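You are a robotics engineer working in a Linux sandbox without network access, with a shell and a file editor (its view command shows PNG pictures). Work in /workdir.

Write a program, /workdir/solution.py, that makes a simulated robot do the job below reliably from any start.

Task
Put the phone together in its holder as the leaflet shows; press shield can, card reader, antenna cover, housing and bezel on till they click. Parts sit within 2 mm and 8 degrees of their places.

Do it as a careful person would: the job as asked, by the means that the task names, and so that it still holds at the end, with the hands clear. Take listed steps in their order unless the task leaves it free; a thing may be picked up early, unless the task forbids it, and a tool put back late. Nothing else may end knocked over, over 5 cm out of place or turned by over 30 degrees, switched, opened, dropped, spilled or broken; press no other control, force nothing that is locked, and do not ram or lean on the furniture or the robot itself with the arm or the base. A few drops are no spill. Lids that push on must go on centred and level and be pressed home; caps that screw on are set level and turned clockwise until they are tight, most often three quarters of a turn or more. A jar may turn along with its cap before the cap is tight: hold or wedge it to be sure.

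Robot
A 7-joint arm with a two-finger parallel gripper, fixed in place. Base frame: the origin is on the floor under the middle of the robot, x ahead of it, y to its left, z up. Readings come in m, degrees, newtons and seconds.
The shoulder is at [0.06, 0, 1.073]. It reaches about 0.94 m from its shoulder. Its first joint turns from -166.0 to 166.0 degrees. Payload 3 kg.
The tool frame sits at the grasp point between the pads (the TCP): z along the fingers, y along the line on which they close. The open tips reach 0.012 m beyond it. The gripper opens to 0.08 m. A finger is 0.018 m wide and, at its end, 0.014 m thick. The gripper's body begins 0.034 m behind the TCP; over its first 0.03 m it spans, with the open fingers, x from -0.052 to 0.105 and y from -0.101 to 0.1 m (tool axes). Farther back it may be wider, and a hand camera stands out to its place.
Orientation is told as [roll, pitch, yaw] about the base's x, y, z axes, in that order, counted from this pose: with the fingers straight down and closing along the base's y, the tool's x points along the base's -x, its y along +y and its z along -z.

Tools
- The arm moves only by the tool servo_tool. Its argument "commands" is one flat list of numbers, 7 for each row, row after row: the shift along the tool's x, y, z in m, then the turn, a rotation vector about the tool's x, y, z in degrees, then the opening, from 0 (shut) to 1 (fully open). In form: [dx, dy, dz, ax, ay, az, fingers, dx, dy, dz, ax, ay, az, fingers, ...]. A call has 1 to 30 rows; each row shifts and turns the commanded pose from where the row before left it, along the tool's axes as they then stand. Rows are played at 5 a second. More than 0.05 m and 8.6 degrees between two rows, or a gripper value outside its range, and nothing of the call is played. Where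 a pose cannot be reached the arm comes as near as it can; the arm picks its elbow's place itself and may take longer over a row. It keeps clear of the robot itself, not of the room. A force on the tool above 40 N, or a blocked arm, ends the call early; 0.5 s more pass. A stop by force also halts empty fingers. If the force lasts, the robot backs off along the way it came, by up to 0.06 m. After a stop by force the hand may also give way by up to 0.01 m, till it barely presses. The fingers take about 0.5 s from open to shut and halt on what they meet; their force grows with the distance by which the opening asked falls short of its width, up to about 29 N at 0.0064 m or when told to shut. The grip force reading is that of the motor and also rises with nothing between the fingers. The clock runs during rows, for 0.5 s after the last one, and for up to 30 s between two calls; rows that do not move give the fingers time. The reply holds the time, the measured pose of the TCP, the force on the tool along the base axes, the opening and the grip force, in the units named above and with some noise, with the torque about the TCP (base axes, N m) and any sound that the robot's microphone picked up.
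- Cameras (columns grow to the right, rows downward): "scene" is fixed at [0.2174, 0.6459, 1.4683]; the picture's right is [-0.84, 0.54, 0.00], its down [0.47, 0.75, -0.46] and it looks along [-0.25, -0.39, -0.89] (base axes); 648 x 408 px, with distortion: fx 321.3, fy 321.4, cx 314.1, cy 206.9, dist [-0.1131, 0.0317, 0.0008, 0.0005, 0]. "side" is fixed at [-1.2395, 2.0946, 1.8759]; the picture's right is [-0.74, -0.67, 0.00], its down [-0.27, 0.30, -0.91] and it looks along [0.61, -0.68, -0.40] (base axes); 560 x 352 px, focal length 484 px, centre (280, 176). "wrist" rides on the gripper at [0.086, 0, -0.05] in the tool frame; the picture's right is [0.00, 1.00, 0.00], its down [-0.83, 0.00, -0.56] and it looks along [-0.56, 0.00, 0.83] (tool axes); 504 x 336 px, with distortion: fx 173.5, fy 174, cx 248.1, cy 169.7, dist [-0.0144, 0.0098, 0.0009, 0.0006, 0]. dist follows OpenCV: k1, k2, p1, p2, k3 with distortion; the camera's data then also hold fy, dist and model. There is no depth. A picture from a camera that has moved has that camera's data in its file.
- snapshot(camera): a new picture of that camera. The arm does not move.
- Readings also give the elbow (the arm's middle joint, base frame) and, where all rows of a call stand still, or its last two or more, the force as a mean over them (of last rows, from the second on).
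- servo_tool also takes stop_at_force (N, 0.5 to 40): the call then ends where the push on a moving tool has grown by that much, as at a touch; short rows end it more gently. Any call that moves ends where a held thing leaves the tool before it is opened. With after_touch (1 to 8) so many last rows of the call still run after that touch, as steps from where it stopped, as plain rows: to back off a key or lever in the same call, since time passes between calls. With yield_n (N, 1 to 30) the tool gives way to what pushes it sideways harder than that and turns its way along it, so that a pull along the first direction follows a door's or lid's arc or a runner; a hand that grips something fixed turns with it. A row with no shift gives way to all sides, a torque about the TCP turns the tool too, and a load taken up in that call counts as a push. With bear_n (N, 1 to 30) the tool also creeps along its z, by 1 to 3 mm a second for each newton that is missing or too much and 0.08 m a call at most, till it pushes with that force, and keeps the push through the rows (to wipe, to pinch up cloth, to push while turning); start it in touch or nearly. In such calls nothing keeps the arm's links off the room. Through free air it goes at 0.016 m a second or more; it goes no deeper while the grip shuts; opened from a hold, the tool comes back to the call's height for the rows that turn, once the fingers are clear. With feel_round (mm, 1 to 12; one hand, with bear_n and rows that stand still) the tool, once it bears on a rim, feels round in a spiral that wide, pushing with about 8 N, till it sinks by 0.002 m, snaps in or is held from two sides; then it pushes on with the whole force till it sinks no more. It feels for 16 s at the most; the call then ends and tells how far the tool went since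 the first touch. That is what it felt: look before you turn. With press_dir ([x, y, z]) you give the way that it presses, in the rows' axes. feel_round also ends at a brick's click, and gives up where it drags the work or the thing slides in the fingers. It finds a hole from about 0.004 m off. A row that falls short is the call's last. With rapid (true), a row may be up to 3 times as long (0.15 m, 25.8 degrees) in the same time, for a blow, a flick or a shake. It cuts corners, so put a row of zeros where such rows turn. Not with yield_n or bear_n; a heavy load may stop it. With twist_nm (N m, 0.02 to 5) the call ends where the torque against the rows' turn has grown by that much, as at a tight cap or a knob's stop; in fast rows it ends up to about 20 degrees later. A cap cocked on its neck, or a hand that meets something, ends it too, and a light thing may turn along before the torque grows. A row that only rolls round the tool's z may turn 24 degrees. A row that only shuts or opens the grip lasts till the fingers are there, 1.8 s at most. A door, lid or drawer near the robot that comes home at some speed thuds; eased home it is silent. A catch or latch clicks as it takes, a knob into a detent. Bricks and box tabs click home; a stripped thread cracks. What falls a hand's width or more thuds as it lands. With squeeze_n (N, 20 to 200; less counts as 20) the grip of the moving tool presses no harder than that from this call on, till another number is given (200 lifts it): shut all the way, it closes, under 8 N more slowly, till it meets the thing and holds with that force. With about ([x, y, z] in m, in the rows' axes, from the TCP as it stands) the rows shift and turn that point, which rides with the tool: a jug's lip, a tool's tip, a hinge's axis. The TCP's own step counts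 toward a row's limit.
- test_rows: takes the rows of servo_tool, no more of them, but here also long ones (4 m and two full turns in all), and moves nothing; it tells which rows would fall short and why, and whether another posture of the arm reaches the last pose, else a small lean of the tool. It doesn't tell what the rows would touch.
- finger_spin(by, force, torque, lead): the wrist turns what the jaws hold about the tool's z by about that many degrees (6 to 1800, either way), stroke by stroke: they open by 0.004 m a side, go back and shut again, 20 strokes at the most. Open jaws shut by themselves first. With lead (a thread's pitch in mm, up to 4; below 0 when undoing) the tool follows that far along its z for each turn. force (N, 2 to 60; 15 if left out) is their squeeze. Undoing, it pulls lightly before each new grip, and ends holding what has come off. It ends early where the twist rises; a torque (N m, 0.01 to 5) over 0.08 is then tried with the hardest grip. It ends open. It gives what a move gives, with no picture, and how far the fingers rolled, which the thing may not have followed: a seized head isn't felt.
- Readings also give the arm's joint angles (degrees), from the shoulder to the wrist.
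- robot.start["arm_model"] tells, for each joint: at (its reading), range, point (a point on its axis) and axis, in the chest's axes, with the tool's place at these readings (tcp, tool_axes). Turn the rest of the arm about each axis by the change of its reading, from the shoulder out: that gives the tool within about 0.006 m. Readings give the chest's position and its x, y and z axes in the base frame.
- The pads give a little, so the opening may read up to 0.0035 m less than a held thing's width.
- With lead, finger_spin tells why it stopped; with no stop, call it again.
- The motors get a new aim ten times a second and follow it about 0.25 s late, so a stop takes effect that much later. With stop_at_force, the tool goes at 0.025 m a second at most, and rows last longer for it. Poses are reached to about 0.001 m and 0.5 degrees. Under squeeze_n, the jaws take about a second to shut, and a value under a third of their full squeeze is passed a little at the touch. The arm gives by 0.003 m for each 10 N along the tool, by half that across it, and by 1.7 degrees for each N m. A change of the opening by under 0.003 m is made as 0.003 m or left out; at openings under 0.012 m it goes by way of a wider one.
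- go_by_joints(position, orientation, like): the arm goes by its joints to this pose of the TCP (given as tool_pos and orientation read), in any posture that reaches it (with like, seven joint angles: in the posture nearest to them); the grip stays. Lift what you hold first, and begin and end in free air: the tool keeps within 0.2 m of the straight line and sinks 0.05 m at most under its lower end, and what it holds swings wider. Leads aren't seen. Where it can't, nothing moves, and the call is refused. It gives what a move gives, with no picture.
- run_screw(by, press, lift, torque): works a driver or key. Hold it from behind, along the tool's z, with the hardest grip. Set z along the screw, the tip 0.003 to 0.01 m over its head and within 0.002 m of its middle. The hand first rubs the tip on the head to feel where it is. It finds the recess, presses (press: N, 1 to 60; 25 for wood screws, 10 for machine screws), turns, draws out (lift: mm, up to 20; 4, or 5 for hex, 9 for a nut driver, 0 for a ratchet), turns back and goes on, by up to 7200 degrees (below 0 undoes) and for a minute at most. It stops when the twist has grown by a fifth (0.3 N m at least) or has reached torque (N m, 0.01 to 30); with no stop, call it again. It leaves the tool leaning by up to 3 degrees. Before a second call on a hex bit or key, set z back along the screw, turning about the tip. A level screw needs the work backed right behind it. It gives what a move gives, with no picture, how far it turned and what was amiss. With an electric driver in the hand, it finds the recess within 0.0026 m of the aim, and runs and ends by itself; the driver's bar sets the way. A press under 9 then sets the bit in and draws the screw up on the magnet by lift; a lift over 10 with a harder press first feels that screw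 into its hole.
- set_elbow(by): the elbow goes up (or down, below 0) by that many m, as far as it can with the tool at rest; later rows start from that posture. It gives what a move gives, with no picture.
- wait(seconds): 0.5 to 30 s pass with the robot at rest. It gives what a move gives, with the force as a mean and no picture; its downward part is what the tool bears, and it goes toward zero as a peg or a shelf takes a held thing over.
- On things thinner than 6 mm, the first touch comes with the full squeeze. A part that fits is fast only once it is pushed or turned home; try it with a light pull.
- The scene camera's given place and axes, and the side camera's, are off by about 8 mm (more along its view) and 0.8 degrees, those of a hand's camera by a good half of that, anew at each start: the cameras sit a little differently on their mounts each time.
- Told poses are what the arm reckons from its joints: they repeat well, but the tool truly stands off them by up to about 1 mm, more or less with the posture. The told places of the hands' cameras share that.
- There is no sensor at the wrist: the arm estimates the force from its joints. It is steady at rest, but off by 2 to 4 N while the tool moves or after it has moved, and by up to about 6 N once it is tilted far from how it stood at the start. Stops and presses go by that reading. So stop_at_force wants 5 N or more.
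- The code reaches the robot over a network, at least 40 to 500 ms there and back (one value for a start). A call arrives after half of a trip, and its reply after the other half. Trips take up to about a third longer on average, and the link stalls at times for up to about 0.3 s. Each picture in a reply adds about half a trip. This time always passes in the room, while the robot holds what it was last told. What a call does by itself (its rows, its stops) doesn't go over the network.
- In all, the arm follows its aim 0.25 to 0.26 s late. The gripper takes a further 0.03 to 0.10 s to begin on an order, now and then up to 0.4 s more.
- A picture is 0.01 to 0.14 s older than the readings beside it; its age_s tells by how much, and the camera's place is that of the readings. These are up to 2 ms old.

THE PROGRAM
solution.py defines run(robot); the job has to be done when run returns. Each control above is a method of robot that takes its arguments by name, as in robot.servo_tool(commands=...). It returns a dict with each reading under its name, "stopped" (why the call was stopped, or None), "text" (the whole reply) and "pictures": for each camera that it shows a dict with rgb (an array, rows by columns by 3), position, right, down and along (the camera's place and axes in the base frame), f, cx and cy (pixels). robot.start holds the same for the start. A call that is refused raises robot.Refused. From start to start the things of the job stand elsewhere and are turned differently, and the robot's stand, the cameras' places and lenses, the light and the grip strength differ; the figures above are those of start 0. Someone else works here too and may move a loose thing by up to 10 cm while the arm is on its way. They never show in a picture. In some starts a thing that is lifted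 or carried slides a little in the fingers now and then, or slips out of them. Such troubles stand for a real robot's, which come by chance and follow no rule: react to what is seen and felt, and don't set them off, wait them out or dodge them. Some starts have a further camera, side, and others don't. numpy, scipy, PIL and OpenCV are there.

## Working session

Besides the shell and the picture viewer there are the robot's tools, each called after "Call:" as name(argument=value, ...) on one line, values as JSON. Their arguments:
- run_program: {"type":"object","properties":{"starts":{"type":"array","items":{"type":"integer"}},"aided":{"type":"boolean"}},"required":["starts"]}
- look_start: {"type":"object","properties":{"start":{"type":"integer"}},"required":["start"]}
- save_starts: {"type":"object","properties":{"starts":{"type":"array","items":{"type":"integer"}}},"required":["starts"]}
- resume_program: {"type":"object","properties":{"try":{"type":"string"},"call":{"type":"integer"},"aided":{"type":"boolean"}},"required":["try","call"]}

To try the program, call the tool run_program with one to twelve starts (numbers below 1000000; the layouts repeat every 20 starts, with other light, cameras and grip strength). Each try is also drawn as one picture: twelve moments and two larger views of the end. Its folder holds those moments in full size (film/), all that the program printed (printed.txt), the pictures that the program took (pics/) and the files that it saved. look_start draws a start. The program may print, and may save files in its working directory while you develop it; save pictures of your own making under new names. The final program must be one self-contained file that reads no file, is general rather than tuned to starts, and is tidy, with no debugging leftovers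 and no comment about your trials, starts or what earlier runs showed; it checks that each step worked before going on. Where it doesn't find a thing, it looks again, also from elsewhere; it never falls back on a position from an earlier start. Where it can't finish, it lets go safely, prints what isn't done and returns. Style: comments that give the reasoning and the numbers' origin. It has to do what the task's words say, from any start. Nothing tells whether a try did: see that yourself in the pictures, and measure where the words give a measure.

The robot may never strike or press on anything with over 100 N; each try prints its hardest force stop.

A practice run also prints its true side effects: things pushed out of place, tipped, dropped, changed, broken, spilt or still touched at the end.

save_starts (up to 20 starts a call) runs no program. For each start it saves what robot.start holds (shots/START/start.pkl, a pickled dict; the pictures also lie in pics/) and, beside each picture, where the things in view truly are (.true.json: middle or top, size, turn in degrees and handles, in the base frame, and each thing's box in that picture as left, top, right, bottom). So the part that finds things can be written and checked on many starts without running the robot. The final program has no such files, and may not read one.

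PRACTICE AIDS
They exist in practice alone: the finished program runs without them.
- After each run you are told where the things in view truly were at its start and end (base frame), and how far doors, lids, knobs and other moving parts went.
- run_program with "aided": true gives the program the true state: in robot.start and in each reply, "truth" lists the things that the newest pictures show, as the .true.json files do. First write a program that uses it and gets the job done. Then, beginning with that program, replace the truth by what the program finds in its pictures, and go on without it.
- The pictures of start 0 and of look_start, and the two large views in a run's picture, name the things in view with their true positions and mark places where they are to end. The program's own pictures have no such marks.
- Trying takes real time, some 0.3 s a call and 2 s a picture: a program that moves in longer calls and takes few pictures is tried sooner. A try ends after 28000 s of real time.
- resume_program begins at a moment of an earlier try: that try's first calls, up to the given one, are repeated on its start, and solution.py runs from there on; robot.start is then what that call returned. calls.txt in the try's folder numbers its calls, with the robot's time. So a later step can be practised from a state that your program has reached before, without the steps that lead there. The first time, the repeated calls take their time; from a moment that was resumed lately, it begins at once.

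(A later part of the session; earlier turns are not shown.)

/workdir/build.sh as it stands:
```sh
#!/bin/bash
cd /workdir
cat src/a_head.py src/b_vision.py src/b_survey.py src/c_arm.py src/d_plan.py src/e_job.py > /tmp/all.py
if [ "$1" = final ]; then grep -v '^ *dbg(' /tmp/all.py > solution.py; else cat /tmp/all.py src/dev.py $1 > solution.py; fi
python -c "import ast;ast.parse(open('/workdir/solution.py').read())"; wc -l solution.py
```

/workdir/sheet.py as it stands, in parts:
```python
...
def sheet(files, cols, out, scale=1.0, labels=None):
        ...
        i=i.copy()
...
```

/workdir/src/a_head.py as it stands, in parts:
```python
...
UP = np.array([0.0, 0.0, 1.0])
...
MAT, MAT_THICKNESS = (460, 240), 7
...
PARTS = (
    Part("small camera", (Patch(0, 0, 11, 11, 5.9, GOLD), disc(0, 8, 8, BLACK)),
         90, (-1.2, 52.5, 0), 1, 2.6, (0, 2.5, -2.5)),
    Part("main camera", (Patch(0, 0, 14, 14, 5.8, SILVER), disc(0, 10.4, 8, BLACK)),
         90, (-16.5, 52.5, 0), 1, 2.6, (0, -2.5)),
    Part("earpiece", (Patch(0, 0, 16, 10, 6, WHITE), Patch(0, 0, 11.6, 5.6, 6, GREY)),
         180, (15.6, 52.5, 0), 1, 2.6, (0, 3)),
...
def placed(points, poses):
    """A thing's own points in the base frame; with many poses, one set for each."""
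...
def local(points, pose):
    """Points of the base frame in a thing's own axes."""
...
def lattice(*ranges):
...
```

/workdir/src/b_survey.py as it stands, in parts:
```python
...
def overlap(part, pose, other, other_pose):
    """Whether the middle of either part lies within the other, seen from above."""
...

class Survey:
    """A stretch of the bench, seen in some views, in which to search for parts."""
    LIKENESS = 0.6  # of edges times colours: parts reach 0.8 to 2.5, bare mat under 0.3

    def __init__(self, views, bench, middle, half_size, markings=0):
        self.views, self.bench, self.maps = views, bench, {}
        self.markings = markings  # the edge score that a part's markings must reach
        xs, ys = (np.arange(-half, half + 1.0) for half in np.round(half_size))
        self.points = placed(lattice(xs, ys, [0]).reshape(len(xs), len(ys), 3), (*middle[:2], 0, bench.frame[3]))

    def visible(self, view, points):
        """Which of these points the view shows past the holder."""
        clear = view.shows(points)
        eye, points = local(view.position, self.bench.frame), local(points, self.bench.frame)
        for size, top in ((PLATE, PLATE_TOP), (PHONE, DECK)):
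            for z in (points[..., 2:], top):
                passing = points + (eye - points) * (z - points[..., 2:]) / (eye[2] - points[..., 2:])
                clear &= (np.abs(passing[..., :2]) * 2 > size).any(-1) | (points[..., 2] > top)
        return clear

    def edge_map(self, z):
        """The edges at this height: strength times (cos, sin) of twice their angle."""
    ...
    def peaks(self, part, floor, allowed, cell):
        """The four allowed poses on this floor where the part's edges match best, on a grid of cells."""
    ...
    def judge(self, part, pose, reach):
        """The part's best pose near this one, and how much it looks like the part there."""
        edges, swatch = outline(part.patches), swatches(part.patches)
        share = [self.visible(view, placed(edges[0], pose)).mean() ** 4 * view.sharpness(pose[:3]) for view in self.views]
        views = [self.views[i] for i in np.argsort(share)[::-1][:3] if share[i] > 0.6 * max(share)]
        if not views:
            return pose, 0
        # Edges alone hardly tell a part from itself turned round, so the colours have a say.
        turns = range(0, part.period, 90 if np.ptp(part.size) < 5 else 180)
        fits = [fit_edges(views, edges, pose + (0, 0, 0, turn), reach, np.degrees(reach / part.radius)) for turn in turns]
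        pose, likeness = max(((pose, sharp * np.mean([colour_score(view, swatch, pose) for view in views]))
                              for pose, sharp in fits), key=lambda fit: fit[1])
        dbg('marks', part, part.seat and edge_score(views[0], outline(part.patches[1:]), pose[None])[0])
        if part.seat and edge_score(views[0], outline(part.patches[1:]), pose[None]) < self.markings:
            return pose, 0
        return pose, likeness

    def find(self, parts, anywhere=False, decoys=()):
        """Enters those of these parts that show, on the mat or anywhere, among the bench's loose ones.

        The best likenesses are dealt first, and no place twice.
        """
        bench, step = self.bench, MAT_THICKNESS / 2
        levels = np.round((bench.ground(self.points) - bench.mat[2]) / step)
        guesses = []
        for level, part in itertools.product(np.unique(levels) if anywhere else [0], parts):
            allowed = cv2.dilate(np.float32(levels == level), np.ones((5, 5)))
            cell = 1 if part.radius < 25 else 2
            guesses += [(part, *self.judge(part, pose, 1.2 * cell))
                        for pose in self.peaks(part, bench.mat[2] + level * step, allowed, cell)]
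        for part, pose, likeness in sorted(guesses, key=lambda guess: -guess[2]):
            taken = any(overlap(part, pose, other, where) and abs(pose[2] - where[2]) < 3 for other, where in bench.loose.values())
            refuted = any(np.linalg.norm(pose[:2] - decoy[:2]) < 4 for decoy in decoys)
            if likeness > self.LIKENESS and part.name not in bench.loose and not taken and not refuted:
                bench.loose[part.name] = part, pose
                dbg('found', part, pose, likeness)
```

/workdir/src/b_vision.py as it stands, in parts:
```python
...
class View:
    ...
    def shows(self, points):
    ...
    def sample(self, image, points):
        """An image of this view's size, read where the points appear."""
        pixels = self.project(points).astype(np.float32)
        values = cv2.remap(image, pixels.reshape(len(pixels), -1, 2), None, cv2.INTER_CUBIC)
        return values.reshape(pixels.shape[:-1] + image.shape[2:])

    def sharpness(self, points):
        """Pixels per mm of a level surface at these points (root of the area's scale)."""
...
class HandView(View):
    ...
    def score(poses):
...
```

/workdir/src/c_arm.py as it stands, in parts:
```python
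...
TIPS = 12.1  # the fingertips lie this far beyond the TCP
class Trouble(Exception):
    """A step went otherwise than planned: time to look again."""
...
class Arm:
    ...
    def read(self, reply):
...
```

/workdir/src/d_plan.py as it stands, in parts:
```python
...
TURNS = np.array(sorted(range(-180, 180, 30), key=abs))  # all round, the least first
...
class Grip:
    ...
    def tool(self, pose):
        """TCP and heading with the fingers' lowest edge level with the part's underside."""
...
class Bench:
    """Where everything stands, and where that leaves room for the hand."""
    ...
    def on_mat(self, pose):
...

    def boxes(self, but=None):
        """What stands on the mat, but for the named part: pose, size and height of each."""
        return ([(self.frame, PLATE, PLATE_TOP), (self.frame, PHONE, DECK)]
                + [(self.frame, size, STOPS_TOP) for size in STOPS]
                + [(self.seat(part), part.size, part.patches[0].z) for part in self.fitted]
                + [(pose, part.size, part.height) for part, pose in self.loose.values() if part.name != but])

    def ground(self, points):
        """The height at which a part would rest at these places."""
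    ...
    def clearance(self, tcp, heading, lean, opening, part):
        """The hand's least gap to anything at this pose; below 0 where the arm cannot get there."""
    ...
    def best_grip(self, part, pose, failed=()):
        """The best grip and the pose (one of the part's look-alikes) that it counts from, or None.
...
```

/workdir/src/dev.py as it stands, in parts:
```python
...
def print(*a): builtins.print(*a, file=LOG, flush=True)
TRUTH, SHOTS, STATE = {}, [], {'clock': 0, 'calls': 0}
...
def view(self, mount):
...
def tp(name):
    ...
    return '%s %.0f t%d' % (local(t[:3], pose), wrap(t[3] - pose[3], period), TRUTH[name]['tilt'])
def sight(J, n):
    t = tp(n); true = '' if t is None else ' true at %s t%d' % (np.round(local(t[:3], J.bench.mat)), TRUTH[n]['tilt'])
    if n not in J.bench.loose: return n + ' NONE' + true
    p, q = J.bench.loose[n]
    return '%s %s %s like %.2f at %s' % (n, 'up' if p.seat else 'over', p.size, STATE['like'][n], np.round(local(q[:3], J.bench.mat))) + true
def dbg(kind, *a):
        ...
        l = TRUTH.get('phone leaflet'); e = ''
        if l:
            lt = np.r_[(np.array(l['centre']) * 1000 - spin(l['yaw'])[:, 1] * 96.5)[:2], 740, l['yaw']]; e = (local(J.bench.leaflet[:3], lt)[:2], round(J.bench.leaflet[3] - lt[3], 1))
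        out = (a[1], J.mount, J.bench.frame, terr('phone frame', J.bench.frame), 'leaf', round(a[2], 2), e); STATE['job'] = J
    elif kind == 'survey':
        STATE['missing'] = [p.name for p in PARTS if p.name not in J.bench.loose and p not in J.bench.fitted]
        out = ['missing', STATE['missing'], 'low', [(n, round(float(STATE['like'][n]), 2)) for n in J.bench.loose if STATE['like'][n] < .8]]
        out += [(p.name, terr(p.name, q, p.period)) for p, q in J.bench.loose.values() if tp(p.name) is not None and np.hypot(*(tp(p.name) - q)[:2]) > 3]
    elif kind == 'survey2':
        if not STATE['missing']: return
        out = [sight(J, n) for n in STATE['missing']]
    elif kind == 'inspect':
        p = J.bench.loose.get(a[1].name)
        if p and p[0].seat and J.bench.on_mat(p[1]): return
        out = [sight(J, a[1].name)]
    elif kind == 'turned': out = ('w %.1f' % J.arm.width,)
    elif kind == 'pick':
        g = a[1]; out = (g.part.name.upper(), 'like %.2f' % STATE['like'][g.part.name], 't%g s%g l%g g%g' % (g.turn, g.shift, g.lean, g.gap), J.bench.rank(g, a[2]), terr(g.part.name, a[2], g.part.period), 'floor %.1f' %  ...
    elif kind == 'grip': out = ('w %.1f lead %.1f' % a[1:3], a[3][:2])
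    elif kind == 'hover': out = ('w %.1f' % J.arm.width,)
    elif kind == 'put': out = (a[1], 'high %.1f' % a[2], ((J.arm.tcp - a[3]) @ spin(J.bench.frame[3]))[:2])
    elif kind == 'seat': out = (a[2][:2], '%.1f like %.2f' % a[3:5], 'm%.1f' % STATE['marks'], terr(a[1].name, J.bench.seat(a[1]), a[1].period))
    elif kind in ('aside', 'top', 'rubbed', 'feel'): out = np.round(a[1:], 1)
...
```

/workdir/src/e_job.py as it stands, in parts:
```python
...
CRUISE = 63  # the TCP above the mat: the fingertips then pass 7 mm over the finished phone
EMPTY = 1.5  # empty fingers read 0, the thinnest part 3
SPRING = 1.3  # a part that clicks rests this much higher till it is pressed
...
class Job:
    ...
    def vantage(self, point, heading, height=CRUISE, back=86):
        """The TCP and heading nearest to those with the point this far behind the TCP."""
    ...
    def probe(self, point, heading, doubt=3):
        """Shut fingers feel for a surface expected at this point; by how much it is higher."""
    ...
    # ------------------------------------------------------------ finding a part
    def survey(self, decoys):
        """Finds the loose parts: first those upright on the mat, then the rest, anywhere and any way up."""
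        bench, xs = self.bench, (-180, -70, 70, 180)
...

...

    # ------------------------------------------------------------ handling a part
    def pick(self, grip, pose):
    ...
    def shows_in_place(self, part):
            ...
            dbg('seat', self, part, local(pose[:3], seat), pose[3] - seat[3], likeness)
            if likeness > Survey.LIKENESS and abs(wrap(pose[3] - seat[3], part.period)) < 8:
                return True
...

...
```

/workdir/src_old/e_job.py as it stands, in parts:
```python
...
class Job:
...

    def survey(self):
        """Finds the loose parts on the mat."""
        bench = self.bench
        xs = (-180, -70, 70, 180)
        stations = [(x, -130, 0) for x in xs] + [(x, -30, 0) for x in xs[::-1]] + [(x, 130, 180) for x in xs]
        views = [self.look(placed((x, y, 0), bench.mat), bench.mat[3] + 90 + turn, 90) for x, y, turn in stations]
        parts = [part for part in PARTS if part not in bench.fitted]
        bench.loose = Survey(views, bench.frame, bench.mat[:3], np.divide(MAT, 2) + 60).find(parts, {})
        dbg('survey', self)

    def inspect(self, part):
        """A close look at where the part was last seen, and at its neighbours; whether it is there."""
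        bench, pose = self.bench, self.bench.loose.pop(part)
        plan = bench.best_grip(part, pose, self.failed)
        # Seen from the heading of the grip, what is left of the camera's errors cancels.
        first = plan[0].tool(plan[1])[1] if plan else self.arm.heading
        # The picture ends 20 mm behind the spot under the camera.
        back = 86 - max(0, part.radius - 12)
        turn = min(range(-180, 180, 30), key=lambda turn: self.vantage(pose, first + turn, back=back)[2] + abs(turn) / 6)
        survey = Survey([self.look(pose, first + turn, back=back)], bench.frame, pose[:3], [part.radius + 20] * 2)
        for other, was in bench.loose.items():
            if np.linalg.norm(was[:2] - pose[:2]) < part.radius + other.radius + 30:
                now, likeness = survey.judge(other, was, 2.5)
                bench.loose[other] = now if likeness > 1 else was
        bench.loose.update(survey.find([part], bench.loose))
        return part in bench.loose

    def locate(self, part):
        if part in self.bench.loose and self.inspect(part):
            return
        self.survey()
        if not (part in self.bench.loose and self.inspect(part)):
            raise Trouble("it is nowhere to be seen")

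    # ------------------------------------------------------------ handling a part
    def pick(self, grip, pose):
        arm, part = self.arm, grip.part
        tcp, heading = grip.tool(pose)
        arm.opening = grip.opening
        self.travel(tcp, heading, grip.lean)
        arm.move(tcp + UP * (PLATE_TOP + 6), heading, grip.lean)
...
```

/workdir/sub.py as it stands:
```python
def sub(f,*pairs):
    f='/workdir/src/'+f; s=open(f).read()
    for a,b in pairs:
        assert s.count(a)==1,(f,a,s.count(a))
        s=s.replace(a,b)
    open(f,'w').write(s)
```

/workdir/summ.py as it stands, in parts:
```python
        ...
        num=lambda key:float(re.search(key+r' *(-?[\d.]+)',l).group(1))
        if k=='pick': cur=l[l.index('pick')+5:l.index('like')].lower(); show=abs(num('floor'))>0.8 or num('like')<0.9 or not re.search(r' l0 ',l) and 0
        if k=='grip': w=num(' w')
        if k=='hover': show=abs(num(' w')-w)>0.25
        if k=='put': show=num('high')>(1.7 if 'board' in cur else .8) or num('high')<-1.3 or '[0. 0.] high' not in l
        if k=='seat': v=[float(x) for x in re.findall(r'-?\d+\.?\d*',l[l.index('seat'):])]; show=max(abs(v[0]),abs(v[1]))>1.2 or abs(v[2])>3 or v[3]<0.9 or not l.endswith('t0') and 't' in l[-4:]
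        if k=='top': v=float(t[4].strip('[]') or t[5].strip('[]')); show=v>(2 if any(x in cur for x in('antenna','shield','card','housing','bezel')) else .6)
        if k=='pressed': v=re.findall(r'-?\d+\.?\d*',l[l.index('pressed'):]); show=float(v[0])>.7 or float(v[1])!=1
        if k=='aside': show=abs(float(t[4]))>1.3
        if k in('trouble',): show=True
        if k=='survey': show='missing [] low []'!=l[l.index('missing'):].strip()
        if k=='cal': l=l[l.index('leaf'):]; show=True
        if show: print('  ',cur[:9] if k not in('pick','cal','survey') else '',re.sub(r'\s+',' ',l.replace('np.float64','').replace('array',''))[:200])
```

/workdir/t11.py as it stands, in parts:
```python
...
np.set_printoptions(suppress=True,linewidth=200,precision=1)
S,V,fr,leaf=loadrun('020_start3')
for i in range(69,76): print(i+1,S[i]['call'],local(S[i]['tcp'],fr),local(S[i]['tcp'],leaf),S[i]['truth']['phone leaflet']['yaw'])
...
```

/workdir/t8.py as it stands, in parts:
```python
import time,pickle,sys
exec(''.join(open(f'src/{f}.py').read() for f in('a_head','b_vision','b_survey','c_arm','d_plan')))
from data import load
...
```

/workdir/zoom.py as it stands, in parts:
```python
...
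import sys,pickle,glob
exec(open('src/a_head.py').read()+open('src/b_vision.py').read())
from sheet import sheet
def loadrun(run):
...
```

```bash
cd /workdir; cat > t14.py <<'E'
import sys,time
from zoom import *
exec(''.join(open(f'src/{f}.py').read() for f in('b_survey','c_arm','d_plan')))
np.set_printoptions(suppress=True,linewidth=200,precision=1)
def dbg(*a): pass
ims=[]
for run,name in (('020_start3','small camera'),('020_start9','earpiece')):
    S,V,fr,leaf=loadrun(run); V=V[10:22]; T=S[21]['truth']; B=Bench(None,fr)
    P=lambda t,z=fr[2]:np.array([t['centre'][0]*1000,t['centre'][1]*1000,z,t['yaw']])
    B.loose={p.name:(p,P(T[p.name])) for p in PARTS if p.name!=name}; p=[p for p in PARTS if p.name==name][0]
    U=Survey(V,B,fr,(320,210)); true=P(T[name]); G=B.ground(U.points)-fr[2]
    for l in (p,*p.overturned):
        for z in (0,-7):
            q,like=U.judge(l,true+(0,0,z,0),3); print(name,l.size,z,'true like %.2f'%like,[(local(q[:3],fr)[:2].round(),round(float(U.judge(l,q,1.2)[1]),1)) for q in U.peaks(l,fr[2]+z,cv2.dilate(np.float32(abs(G-z)<1),np.ones((5,5))),1)])
    E=U.edge_map(2*round((fr[2]+6)/2)); ims.append(cv2.cvtColor(np.uint8(np.clip(np.linalg.norm(E,axis=-1)*110,0,255)).T[::-1].copy(),cv2.COLOR_GRAY2BGR))
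cv2.imwrite('v/a.png',np.hstack(ims))
E
OMP_NUM_THREADS=1 python t14.py | sed 's/array//g'
```

```text
small camera [11 11] 0 true like 1.12 [(([ 204., -105.]), -0.1), (([96., 36.]), 1.1), (([ 176., -105.]), 0.6), (([192.,  14.]), -0.4)]
small camera [11 11] -7 true like 0.23 [(([  4., 119.]), 0.2), (([-289.,  131.]), 0.4), (([ -44., -149.]), 0.0), (([239., -49.]), -0.0)]
small camera [11 11] 0 true like 0.26 [(([ 204., -105.]), 0.4), (([ 210., -106.]), 0.3), (([ 174., -107.]), 0.4), (([-63., -46.]), -0.1)]
small camera [11 11] -7 true like 0.37 [(([-247.,  149.]), 0.1), (([-235.,  -48.]), 0.2), (([-236.,  -60.]), 0.2), (([238., -49.]), 0.2)]
small camera [11.   5.9] 0 true like -0.12 [(([ 204., -105.]), 0.5), (([223., -47.]), -0.3), (([231., -47.]), 0.3), (([-230.,  -46.]), 0.2)]
small camera [11.   5.9] -7 true like 0.27 [(([ 12., 122.]), -0.2), (([237., -51.]), 0.2), (([268., 149.]), 0.1), (([ 234., -151.]), 0.1)]
earpiece [16 10] 0 true like 0.24 [(([ 203., -105.]), 0.2), (([60., 36.]), -0.5), (([-200., -114.]), -0.2), (([ 204., -117.]), 0.6)]
earpiece [16 10] -7 true like 0.29 [(([-130.,  150.]), 0.0), (([ -5., 123.]), 0.4), (([-115.,  150.]), 0.0), (([  31., -150.]), 0.0)]
earpiece [10 16] 0 true like 0.38 [(([ 203., -105.]), 0.1), (([60., 36.]), 1.7), (([-218.,  -61.]), -0.1), (([176., -58.]), 0.1)]
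earpiece [10 16] -7 true like 0.18 [(([-113.,  150.]), 0.1), (([-273., -150.]), 0.1), (([242., -49.]), 0.3), (([-106.,  150.]), 0.1)]
earpiece [16  6] 0 true like 0.23 [(([ 203., -117.]), -0.2), (([223., -44.]), 0.3), (([-224.,  -44.]), -0.2), (([217., -49.]), 0.2)]
earpiece [16  6] -7 true like 0.09 [(([-229.,  150.]), 0.1), (([ -88., -151.]), 0.0), (([ 74., 151.]), 0.1), (([ -79., -151.]), 0.0)]
```

View /workdir/v/a.png

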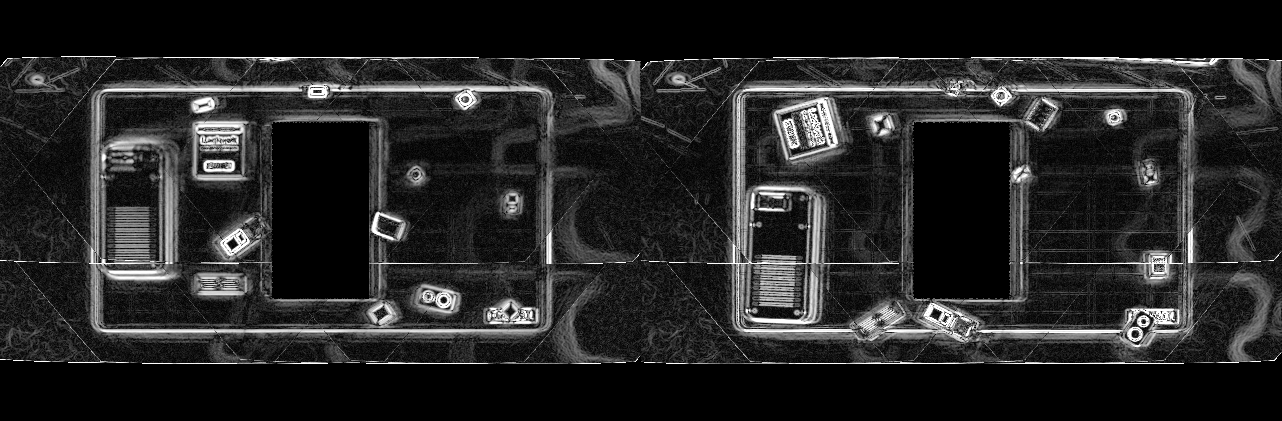

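```bash
cd /workdir; python - <<'E'
from zoom import *
np.set_printoptions(suppress=True,linewidth=200,precision=0)
S,V,fr,leaf=loadrun('020_start9')
for i in (1,10,13,16,19,21,25,35,50):
    T=S[i]['truth']; print(i+1,[(k[:8],local(np.array(t['centre'])*1000,fr)[:2],t['tilt']) for k,t in T.items() if k=='earpiece' or np.hypot(*(local(np.array(t['centre'])*1000,fr)[:2]-(60,36)))<15],round(V[i].last_row))
ims=[];lab=[]
for c in ((-5,122,3),(60,36,5)):
    p=placed(c,fr); o=np.argsort([-v.sharpness(p)*v.shows(p) for v in V[:34]])[:6]
    for i in o:
        g=np.linspace(-25,25,200); pts=lattice(g+c[0],g+c[1],[c[2]]).reshape(200,200,3)
        ims.append(np.clip(V[i].sample(V[i].rgb,placed(pts,fr))*1.2,0,255).astype(np.uint8).transpose(1,0,2)[::-1,:,::-1]); lab.append(str(i+1))
sheet(ims,6,'v/a.png',1,lab)
E
```

```text
2 [('haptic m', array([58., 37.]), 0), ('earpiece', array([ -7., 122.]), 54)] 218
11 [('haptic m', array([58., 37.]), 0), ('earpiece', array([ -7., 122.]), 53)] 216
14 [('haptic m', array([58., 37.]), 0), ('earpiece', array([ -7., 122.]), 53)] 216
17 [('haptic m', array([58., 37.]), 0), ('earpiece', array([ -7., 122.]), 53)] 216
20 [('haptic m', array([58., 37.]), 0), ('earpiece', array([ -7., 122.]), 53)] 216
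22 [('haptic m', array([58., 37.]), 0), ('earpiece', array([ -7., 122.]), 53)] 216
26 [('haptic m', array([58., 37.]), 0), ('earpiece', array([ -7., 122.]), 47)] 216
36 [('haptic m', array([58., 37.]), 0), ('earpiece', array([ -7., 122.]), 47)] 216
51 [('haptic m', array([58., 37.]), 0), ('earpiece', array([ -7., 122.]), 47)] 216
```

View /workdir/v/a.png

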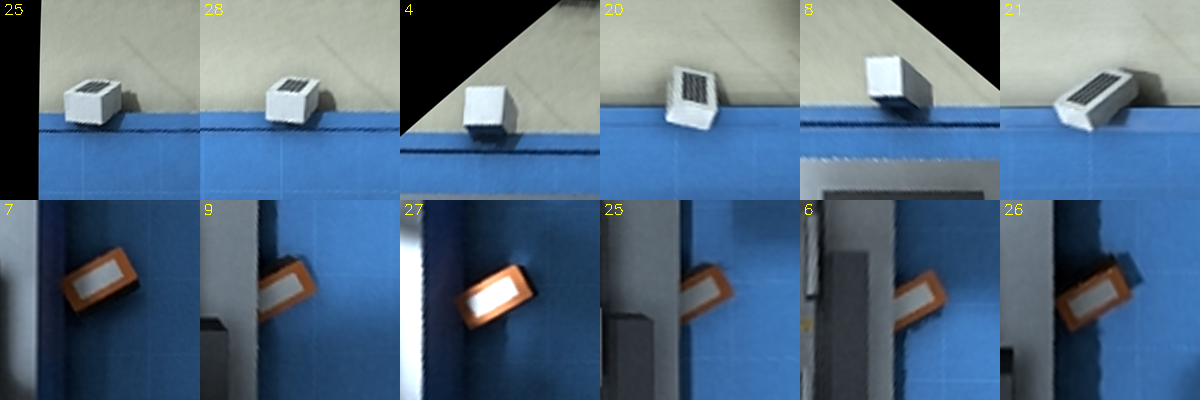

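```bash
cd /workdir; python - <<'E'
from sub import sub
sub('b_vision.py',('None, cv2.INTER_CUBIC)','None, cv2.INTER_CUBIC,\n                           borderMode=cv2.BORDER_REPLICATE)'))
s=open('src/b_survey.py').read()
s=s[:s.index('    def find(self')]+'''    def sightings(self, parts, anywhere=False):
        """Where these parts may lie, on the mat or anywhere: (likeness, part, pose), the best first."""
        bench, step = self.bench, MAT_THICKNESS / 2
        levels = np.round((bench.ground(self.points) - bench.mat[2]) / step)
        sightings = []
        for level, part in itertools.product(np.unique(levels) if anywhere else [0], parts):
            allowed = cv2.dilate(np.float32(levels == level), np.ones((5, 5))) * self.inside
            cell = 1 if part.radius < 25 else 2
            for peak in self.peaks(part, bench.mat[2] + level * step, allowed, cell):
                pose, likeness = self.judge(part, peak, 1.2 * cell)
                sightings.append((likeness, part, pose))
        return sorted((sighting for sighting in sightings if not bench.taken(*sighting[1:])), key=lambda sighting: -sighting[0])


'''
a=s.index('class Survey'); b=s.index('    def visible')
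s=s[:a]+'''class Survey:
    """A stretch of the bench, seen in some views, in which to search for parts."""

    def __init__(self, views, bench, middle, half_size, margin, markings=0):
        self.views, self.bench, self.maps = views, bench, {}
        self.markings = markings  # the edge score that a part's markings must reach
        # A part's middle is sought within the half size; its edges may lie in the margin beyond.
        xs, ys = (np.arange(-half, half + 1.0) for half in np.round(np.add(half_size, margin)))
        points = lattice(xs, ys, [0]).reshape(len(xs), len(ys), 3)
        self.inside = (np.abs(points[..., :2]) <= half_size).all(-1)
        self.points = placed(points, (*middle[:2], 0, bench.frame[3]))

'''+s[b:]
open('src/b_survey.py','w').write(s)
sub('b_survey.py',('''        """The part's best pose near this one, and how much it looks like the part there."""''',
'''        """The part's best pose near this one, and its likeness there: edge score times colour score."""'''))
sub('d_plan.py',('''    def boxes(self, but''','''    def taken(self, part, pose):
        """Whether a loose part is known to lie there already."""
        return any(overlap(part, pose, other, where) and abs(pose[2] - where[2]) < 3 for other, where in self.loose.values())

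    def boxes(self, but'''))
s=open('src/e_job.py').read()
a=s.index('    def survey(self'); b=s.index('    # ------------------------------------------------------------ handling')
s=s[:a]+'''    def survey(self):
        """Looks all over the bench, and notes the parts that lie upright on the mat."""
        bench, xs = self.bench, (-180, -70, 70, 180)
        stations = ([(x, -130, 90, 90) for x in xs] + [(x, -30, 90, 90) for x in xs[::-1]]
                    + [(-15, -40, 0, CRUISE), (15, 40, 180, CRUISE)] + [(x, 130, 270, 90) for x in xs])
        dx, dy = next(self.survey_shifts)
        views = [self.look(placed((x + dx, y + dy, 0), bench.mat), bench.mat[3] + turn, height)
                 for x, y, turn, height in stations]
        survey = Survey(views, bench, bench.mat, np.divide(MAT, 2) + (80, 50), 10)
        bench.loose.clear()
        # Best likenesses are dealt first. A faint part shows up once the others are accounted for.
        for _ in range(2):
            for likeness, part, pose in survey.sightings([p for p in PARTS if p not in bench.fitted and p.name not in bench.loose]):
                if likeness > LIKELY and part.name not in bench.loose and not bench.taken(part, pose):
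                    bench.loose[part.name] = part, pose
                    dbg('found', part, pose, likeness)
        dbg('survey', self)
        return survey

    def close_up(self, part, pose, heading):
        """A survey of the place from as nearly above it, and as near this heading, as there is room for."""
        back = 86 - max(0, part.radius - 12)  # the picture ends 20 mm behind the spot under the camera
        turn = min(TURNS, key=lambda turn: self.vantage(pose, heading + turn, back=back)[2] + abs(turn) / 6)
        # From so near, markings score 1.5 or more, a plain underside 0.7 at most.
        return Survey([self.look(pose, heading + turn, back=back)], self.bench, pose, (12, 12), part.radius + 2, markings=1)

    def inspect(self, part, look, pose):
        """A close look where the part seemed to lie in this way; if it is there, it is noted anew."""
        bench, close_ups = self.bench, []
        bench.loose.pop(part.name, None)
        plan = bench.best_grip(look, pose, self.failed)
        # Seen from the heading of the grip, what is left of the camera's errors cancels.
        heading = plan[0].tool(plan[1])[1] if plan else self.arm.heading
        for turn in (0, 90):
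            close_ups.append(self.close_up(part, pose, heading + turn))
            for name, (other, was) in bench.loose.items():
                if np.linalg.norm(was[:2] - pose[:2]) < part.radius + other.radius + 30:
                    now, likeness = close_ups[-1].judge(other, was, 2.5)
                    bench.loose[name] = other, now if likeness > SURE else was
            sightings = close_ups[-1].sightings([part], not bench.on_mat(pose))
            if sightings and sightings[0][0] > SURE:
                break
        else:
            sightings = [sighting for view in close_ups for sighting in view.sightings((part, *part.overturned), True)]
        likeness, look, pose = max(sightings, key=lambda sighting: sighting[0], default=(0, look, pose))
        dbg('found', look, pose, likeness)
        dbg('inspect', self, look, pose, likeness)
        if likeness > LIKELY and not (likeness > SURE and look.seat and bench.on_mat(pose)):
            pose = self.feel(part, look, pose)
        if likeness > LIKELY and pose is not None:
            bench.loose[part.name] = look, pose
        return part.name in bench.loose

    def feel(self, part, look, pose):
        """A doubtful sighting's pose, with its height taken by touch; None if nothing stands there."""
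        bench, top = self.bench, pose[:3] + UP * look.height
        for heading in self.arm.heading + TURNS:
            if bench.clearance(top + UP * TIPS, heading, 0, 0, part) > 1:
                high = self.probe(top, heading, 10)
                dbg('feel', self, high, top[2] + high - bench.ground(top))
                if top[2] + high < bench.ground(top) + part.height - 1.2:
                    return None
                return pose + (0, 0, high, 0) if high > 1.5 or not bench.on_mat(pose) else pose
        return pose

    def locate(self, part):
        """The part, the way up that it lies, and its pose."""
        bench = self.bench
        if part.name in bench.loose and self.inspect(part, *bench.loose[part.name]):
            return bench.loose[part.name]
        survey = self.survey()
        if part.name in bench.loose and self.inspect(part, *bench.loose[part.name]):
            return bench.loose[part.name]
        # It has strayed or fallen over. The holder is full of look-alikes, so they get only half of the looks.
        tried = {False: [], True: []}
        for _, look, pose in survey.sightings((part, *part.overturned), True):
            places = tried[pose[2] > bench.mat[2]]
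            if len(places) < 4 and all(np.linalg.norm(pose[:2] - place) > 10 for place in places):
                places.append(pose[:2])
                dbg('try', self, look, pose, _)
                if self.inspect(part, look, pose):
                    return bench.loose[part.name]
        raise Trouble("it is nowhere to be seen")

'''+s[b:]
open('src/e_job.py','w').write(s)
sub('e_job.py',('likeness > Survey.LIKENESS and','likeness > LIKELY and'),
('EMPTY = 1.5','LIKELY, SURE = 0.5, 0.9  # likenesses: bare mat stays under 0.3, upright parts seen close pass 1.2\nEMPTY = 1.5'))
sub('dev.py',('''    elif kind == 'survey2':
        if not STATE['missing']: return
        out = [sight(J, n) for n in STATE['missing']]
    elif kind == 'inspect':
        p = J.bench.loose.get(a[1].name)
        if p and p[0].seat and J.bench.on_mat(p[1]): return
        out = [sight(J, a[1].name)]
''','''    elif kind in ('inspect', 'try'):
        if kind == 'inspect' and a[1].seat and J.bench.on_mat(a[2]) and a[3] > SURE: return
        out = [sight(J, *a[1:])]
'''),
('''def sight(J, n):
    t = tp(n); true''','''def sight(J, p, q, like):
    n = p.name; t = tp(n); true'''),
('''    if n not in J.bench.loose: return n + ' NONE' + true
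    p, q = J.bench.loose[n]
''',''),("STATE['like'][n], np.round(local(q","like, np.round(local(q"))
E
./build.sh; cat > t13.py <<'E'
"""t13.py RUN firstview count [fitted]: offline survey on a run's pictures"""
import sys,time
from zoom import *
exec(''.join(open(f'src/{f}.py').read() for f in('b_survey','c_arm','d_plan')))
np.set_printoptions(suppress=True,linewidth=200,precision=1)
S,V,fr,leaf=loadrun(sys.argv[1]); a=int(sys.argv[2])-1; V=V[a:a+int(sys.argv[3])]; T=S[a+len(V)-1]['truth']
B=Bench(None,fr); B.fitted=list(PARTS[:int(sys.argv[4])]) if len(sys.argv)>4 else []; parts=[p for p in PARTS if p not in B.fitted]
L={}
def dbg(*a): pass
t0=time.time(); U=Survey(V,B,fr,(310,170),10)
for _ in range(2):
    for l,p,q in U.sightings([p for p in parts if p.name not in B.loose]):
        if l>.5 and p.name not in B.loose and not B.taken(p,q): B.loose[p.name]=p,q; L[p.name]=l
print(round(time.time()-t0))
for p in parts:
    t=T[p.name]; c=np.array(t['centre'])*1000
    if p.name in B.loose:
        l,q=B.loose[p.name]
        if np.hypot(*(c-q[:3])[:2])<2.5 and not t['tilt']: continue
        print(p.name,local(q[:3],fr),round(L[p.name],2)); del B.loose[p.name]
    print(p.name,'true',local(c,fr),t['tilt']); tried={False:[],True:[]}
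    for l,look,q in U.sightings((p,*p.overturned),True):
        places=tried[q[2]>fr[2]]
        if len(places)<4 and all(np.linalg.norm(q[:2]-x)>10 for x in places): places.append(q[:2]); print('   ',look.size,local(q[:3],fr),round(l,2))
print(round(time.time()-t0))
E
export OMP_NUM_THREADS=1; (python t13.py 020_start3 11 12;  python t13.py 020_start10 106 12 9) > /tmp/a.txt 2>&1 & python t13.py 020_start9 11 12; wait; cat /tmp/a.txt
```

```text
1313 solution.py
28
earpiece [ 204.3 -115.1    0. ] 0.57
earpiece true [ -6.6 122.3   1.9] 53
    [16  6] [ -3.9 -63.8  24.5] 1.26
    [16  6] [  8.6 -63.9  24.5] 1.19
    [16  6] [ 13.3 -88.4  17.5] 0.74
    [16  6] [ -88.6 -119.7   -7. ] 0.67
    [16 10] [ -18.8 -108.1    7. ] 0.67
    [16 10] [ 204.3 -115.1    0. ] 0.57
    [10 16] [ 208.7 -104.6    0. ] 0.54
    [16 10] [ -4.7 122.7  -7. ] 0.45
67
30
30
19
card reader [89.  68.3  0. ] 0.77
card reader true [89.3 68.6  2.8] 180
    [16 17] [89.4 68.1  0. ] 1.65
    [17.   4.2] [-95.1  86.6   7. ] 0.83
    [16 17] [-165.2  -59.2   14. ] 0.59
    [16 17] [-194.4  -59.2   14. ] 0.57
    [17.   4.2] [-178.6  -22.4   14. ] 0.54
    [17.   4.2] [-169.8  -68.8    0. ] 0.45
    [17.   4.2] [-182.1  -68.7    0. ] 0.45
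    [16 17] [175.5 128.5  -7. ] 0.24
64
```

```bash
cd /workdir; python - <<'E'
from sub import sub
sub('e_job.py',('len(places) < 4','len(places) < 6'))
s=open('summ.py').read()
s=s.replace("        if k=='top': v=float(t[4].strip('[]') or t[5].strip('[]')); show=v>(2 if any(x in cur for x in('antenna','shield','card','housing','bezel')) else .6)\n","        if k=='top': v=float(t[4].strip('[]') or t[5].strip('[]')); show=abs(v)>.8\n")
s=s.replace("if k in('trouble',): show=True","if k in('trouble','inspect','try','feel','turned','rubbed','chaos'): show=True\n        if k=='press': show=t[-1]!='True' or float(t[4])>16")
s=s.replace("v[3]<0.9 or","v[3]<0.9 or v[4]<1.3 or").replace("show=num('high')>(1.7 if 'board' in cur else .8)","show=num('high')>(2.1 if 'board' in cur else 1.5)").replace("show=abs(num('floor'))>0.8 or num('like')<0.9 or not re.search(r' l0 ',l) and 0","show=abs(num('floor'))>1.1 or num('like')<1.1")
s=s.replace("if k=='cal': l=l[l.index('leaf'):]; show=True","if k=='cal': l=l[l.index('leaf'):]; show=num('leaf')<.7")
s=s.replace("        if show: print","        if 'STOP' in l: l=l[:75]\n        if show: print")
open('summ.py','w').write(s)
E
./build.sh
```

```text
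1313 solution.py
```

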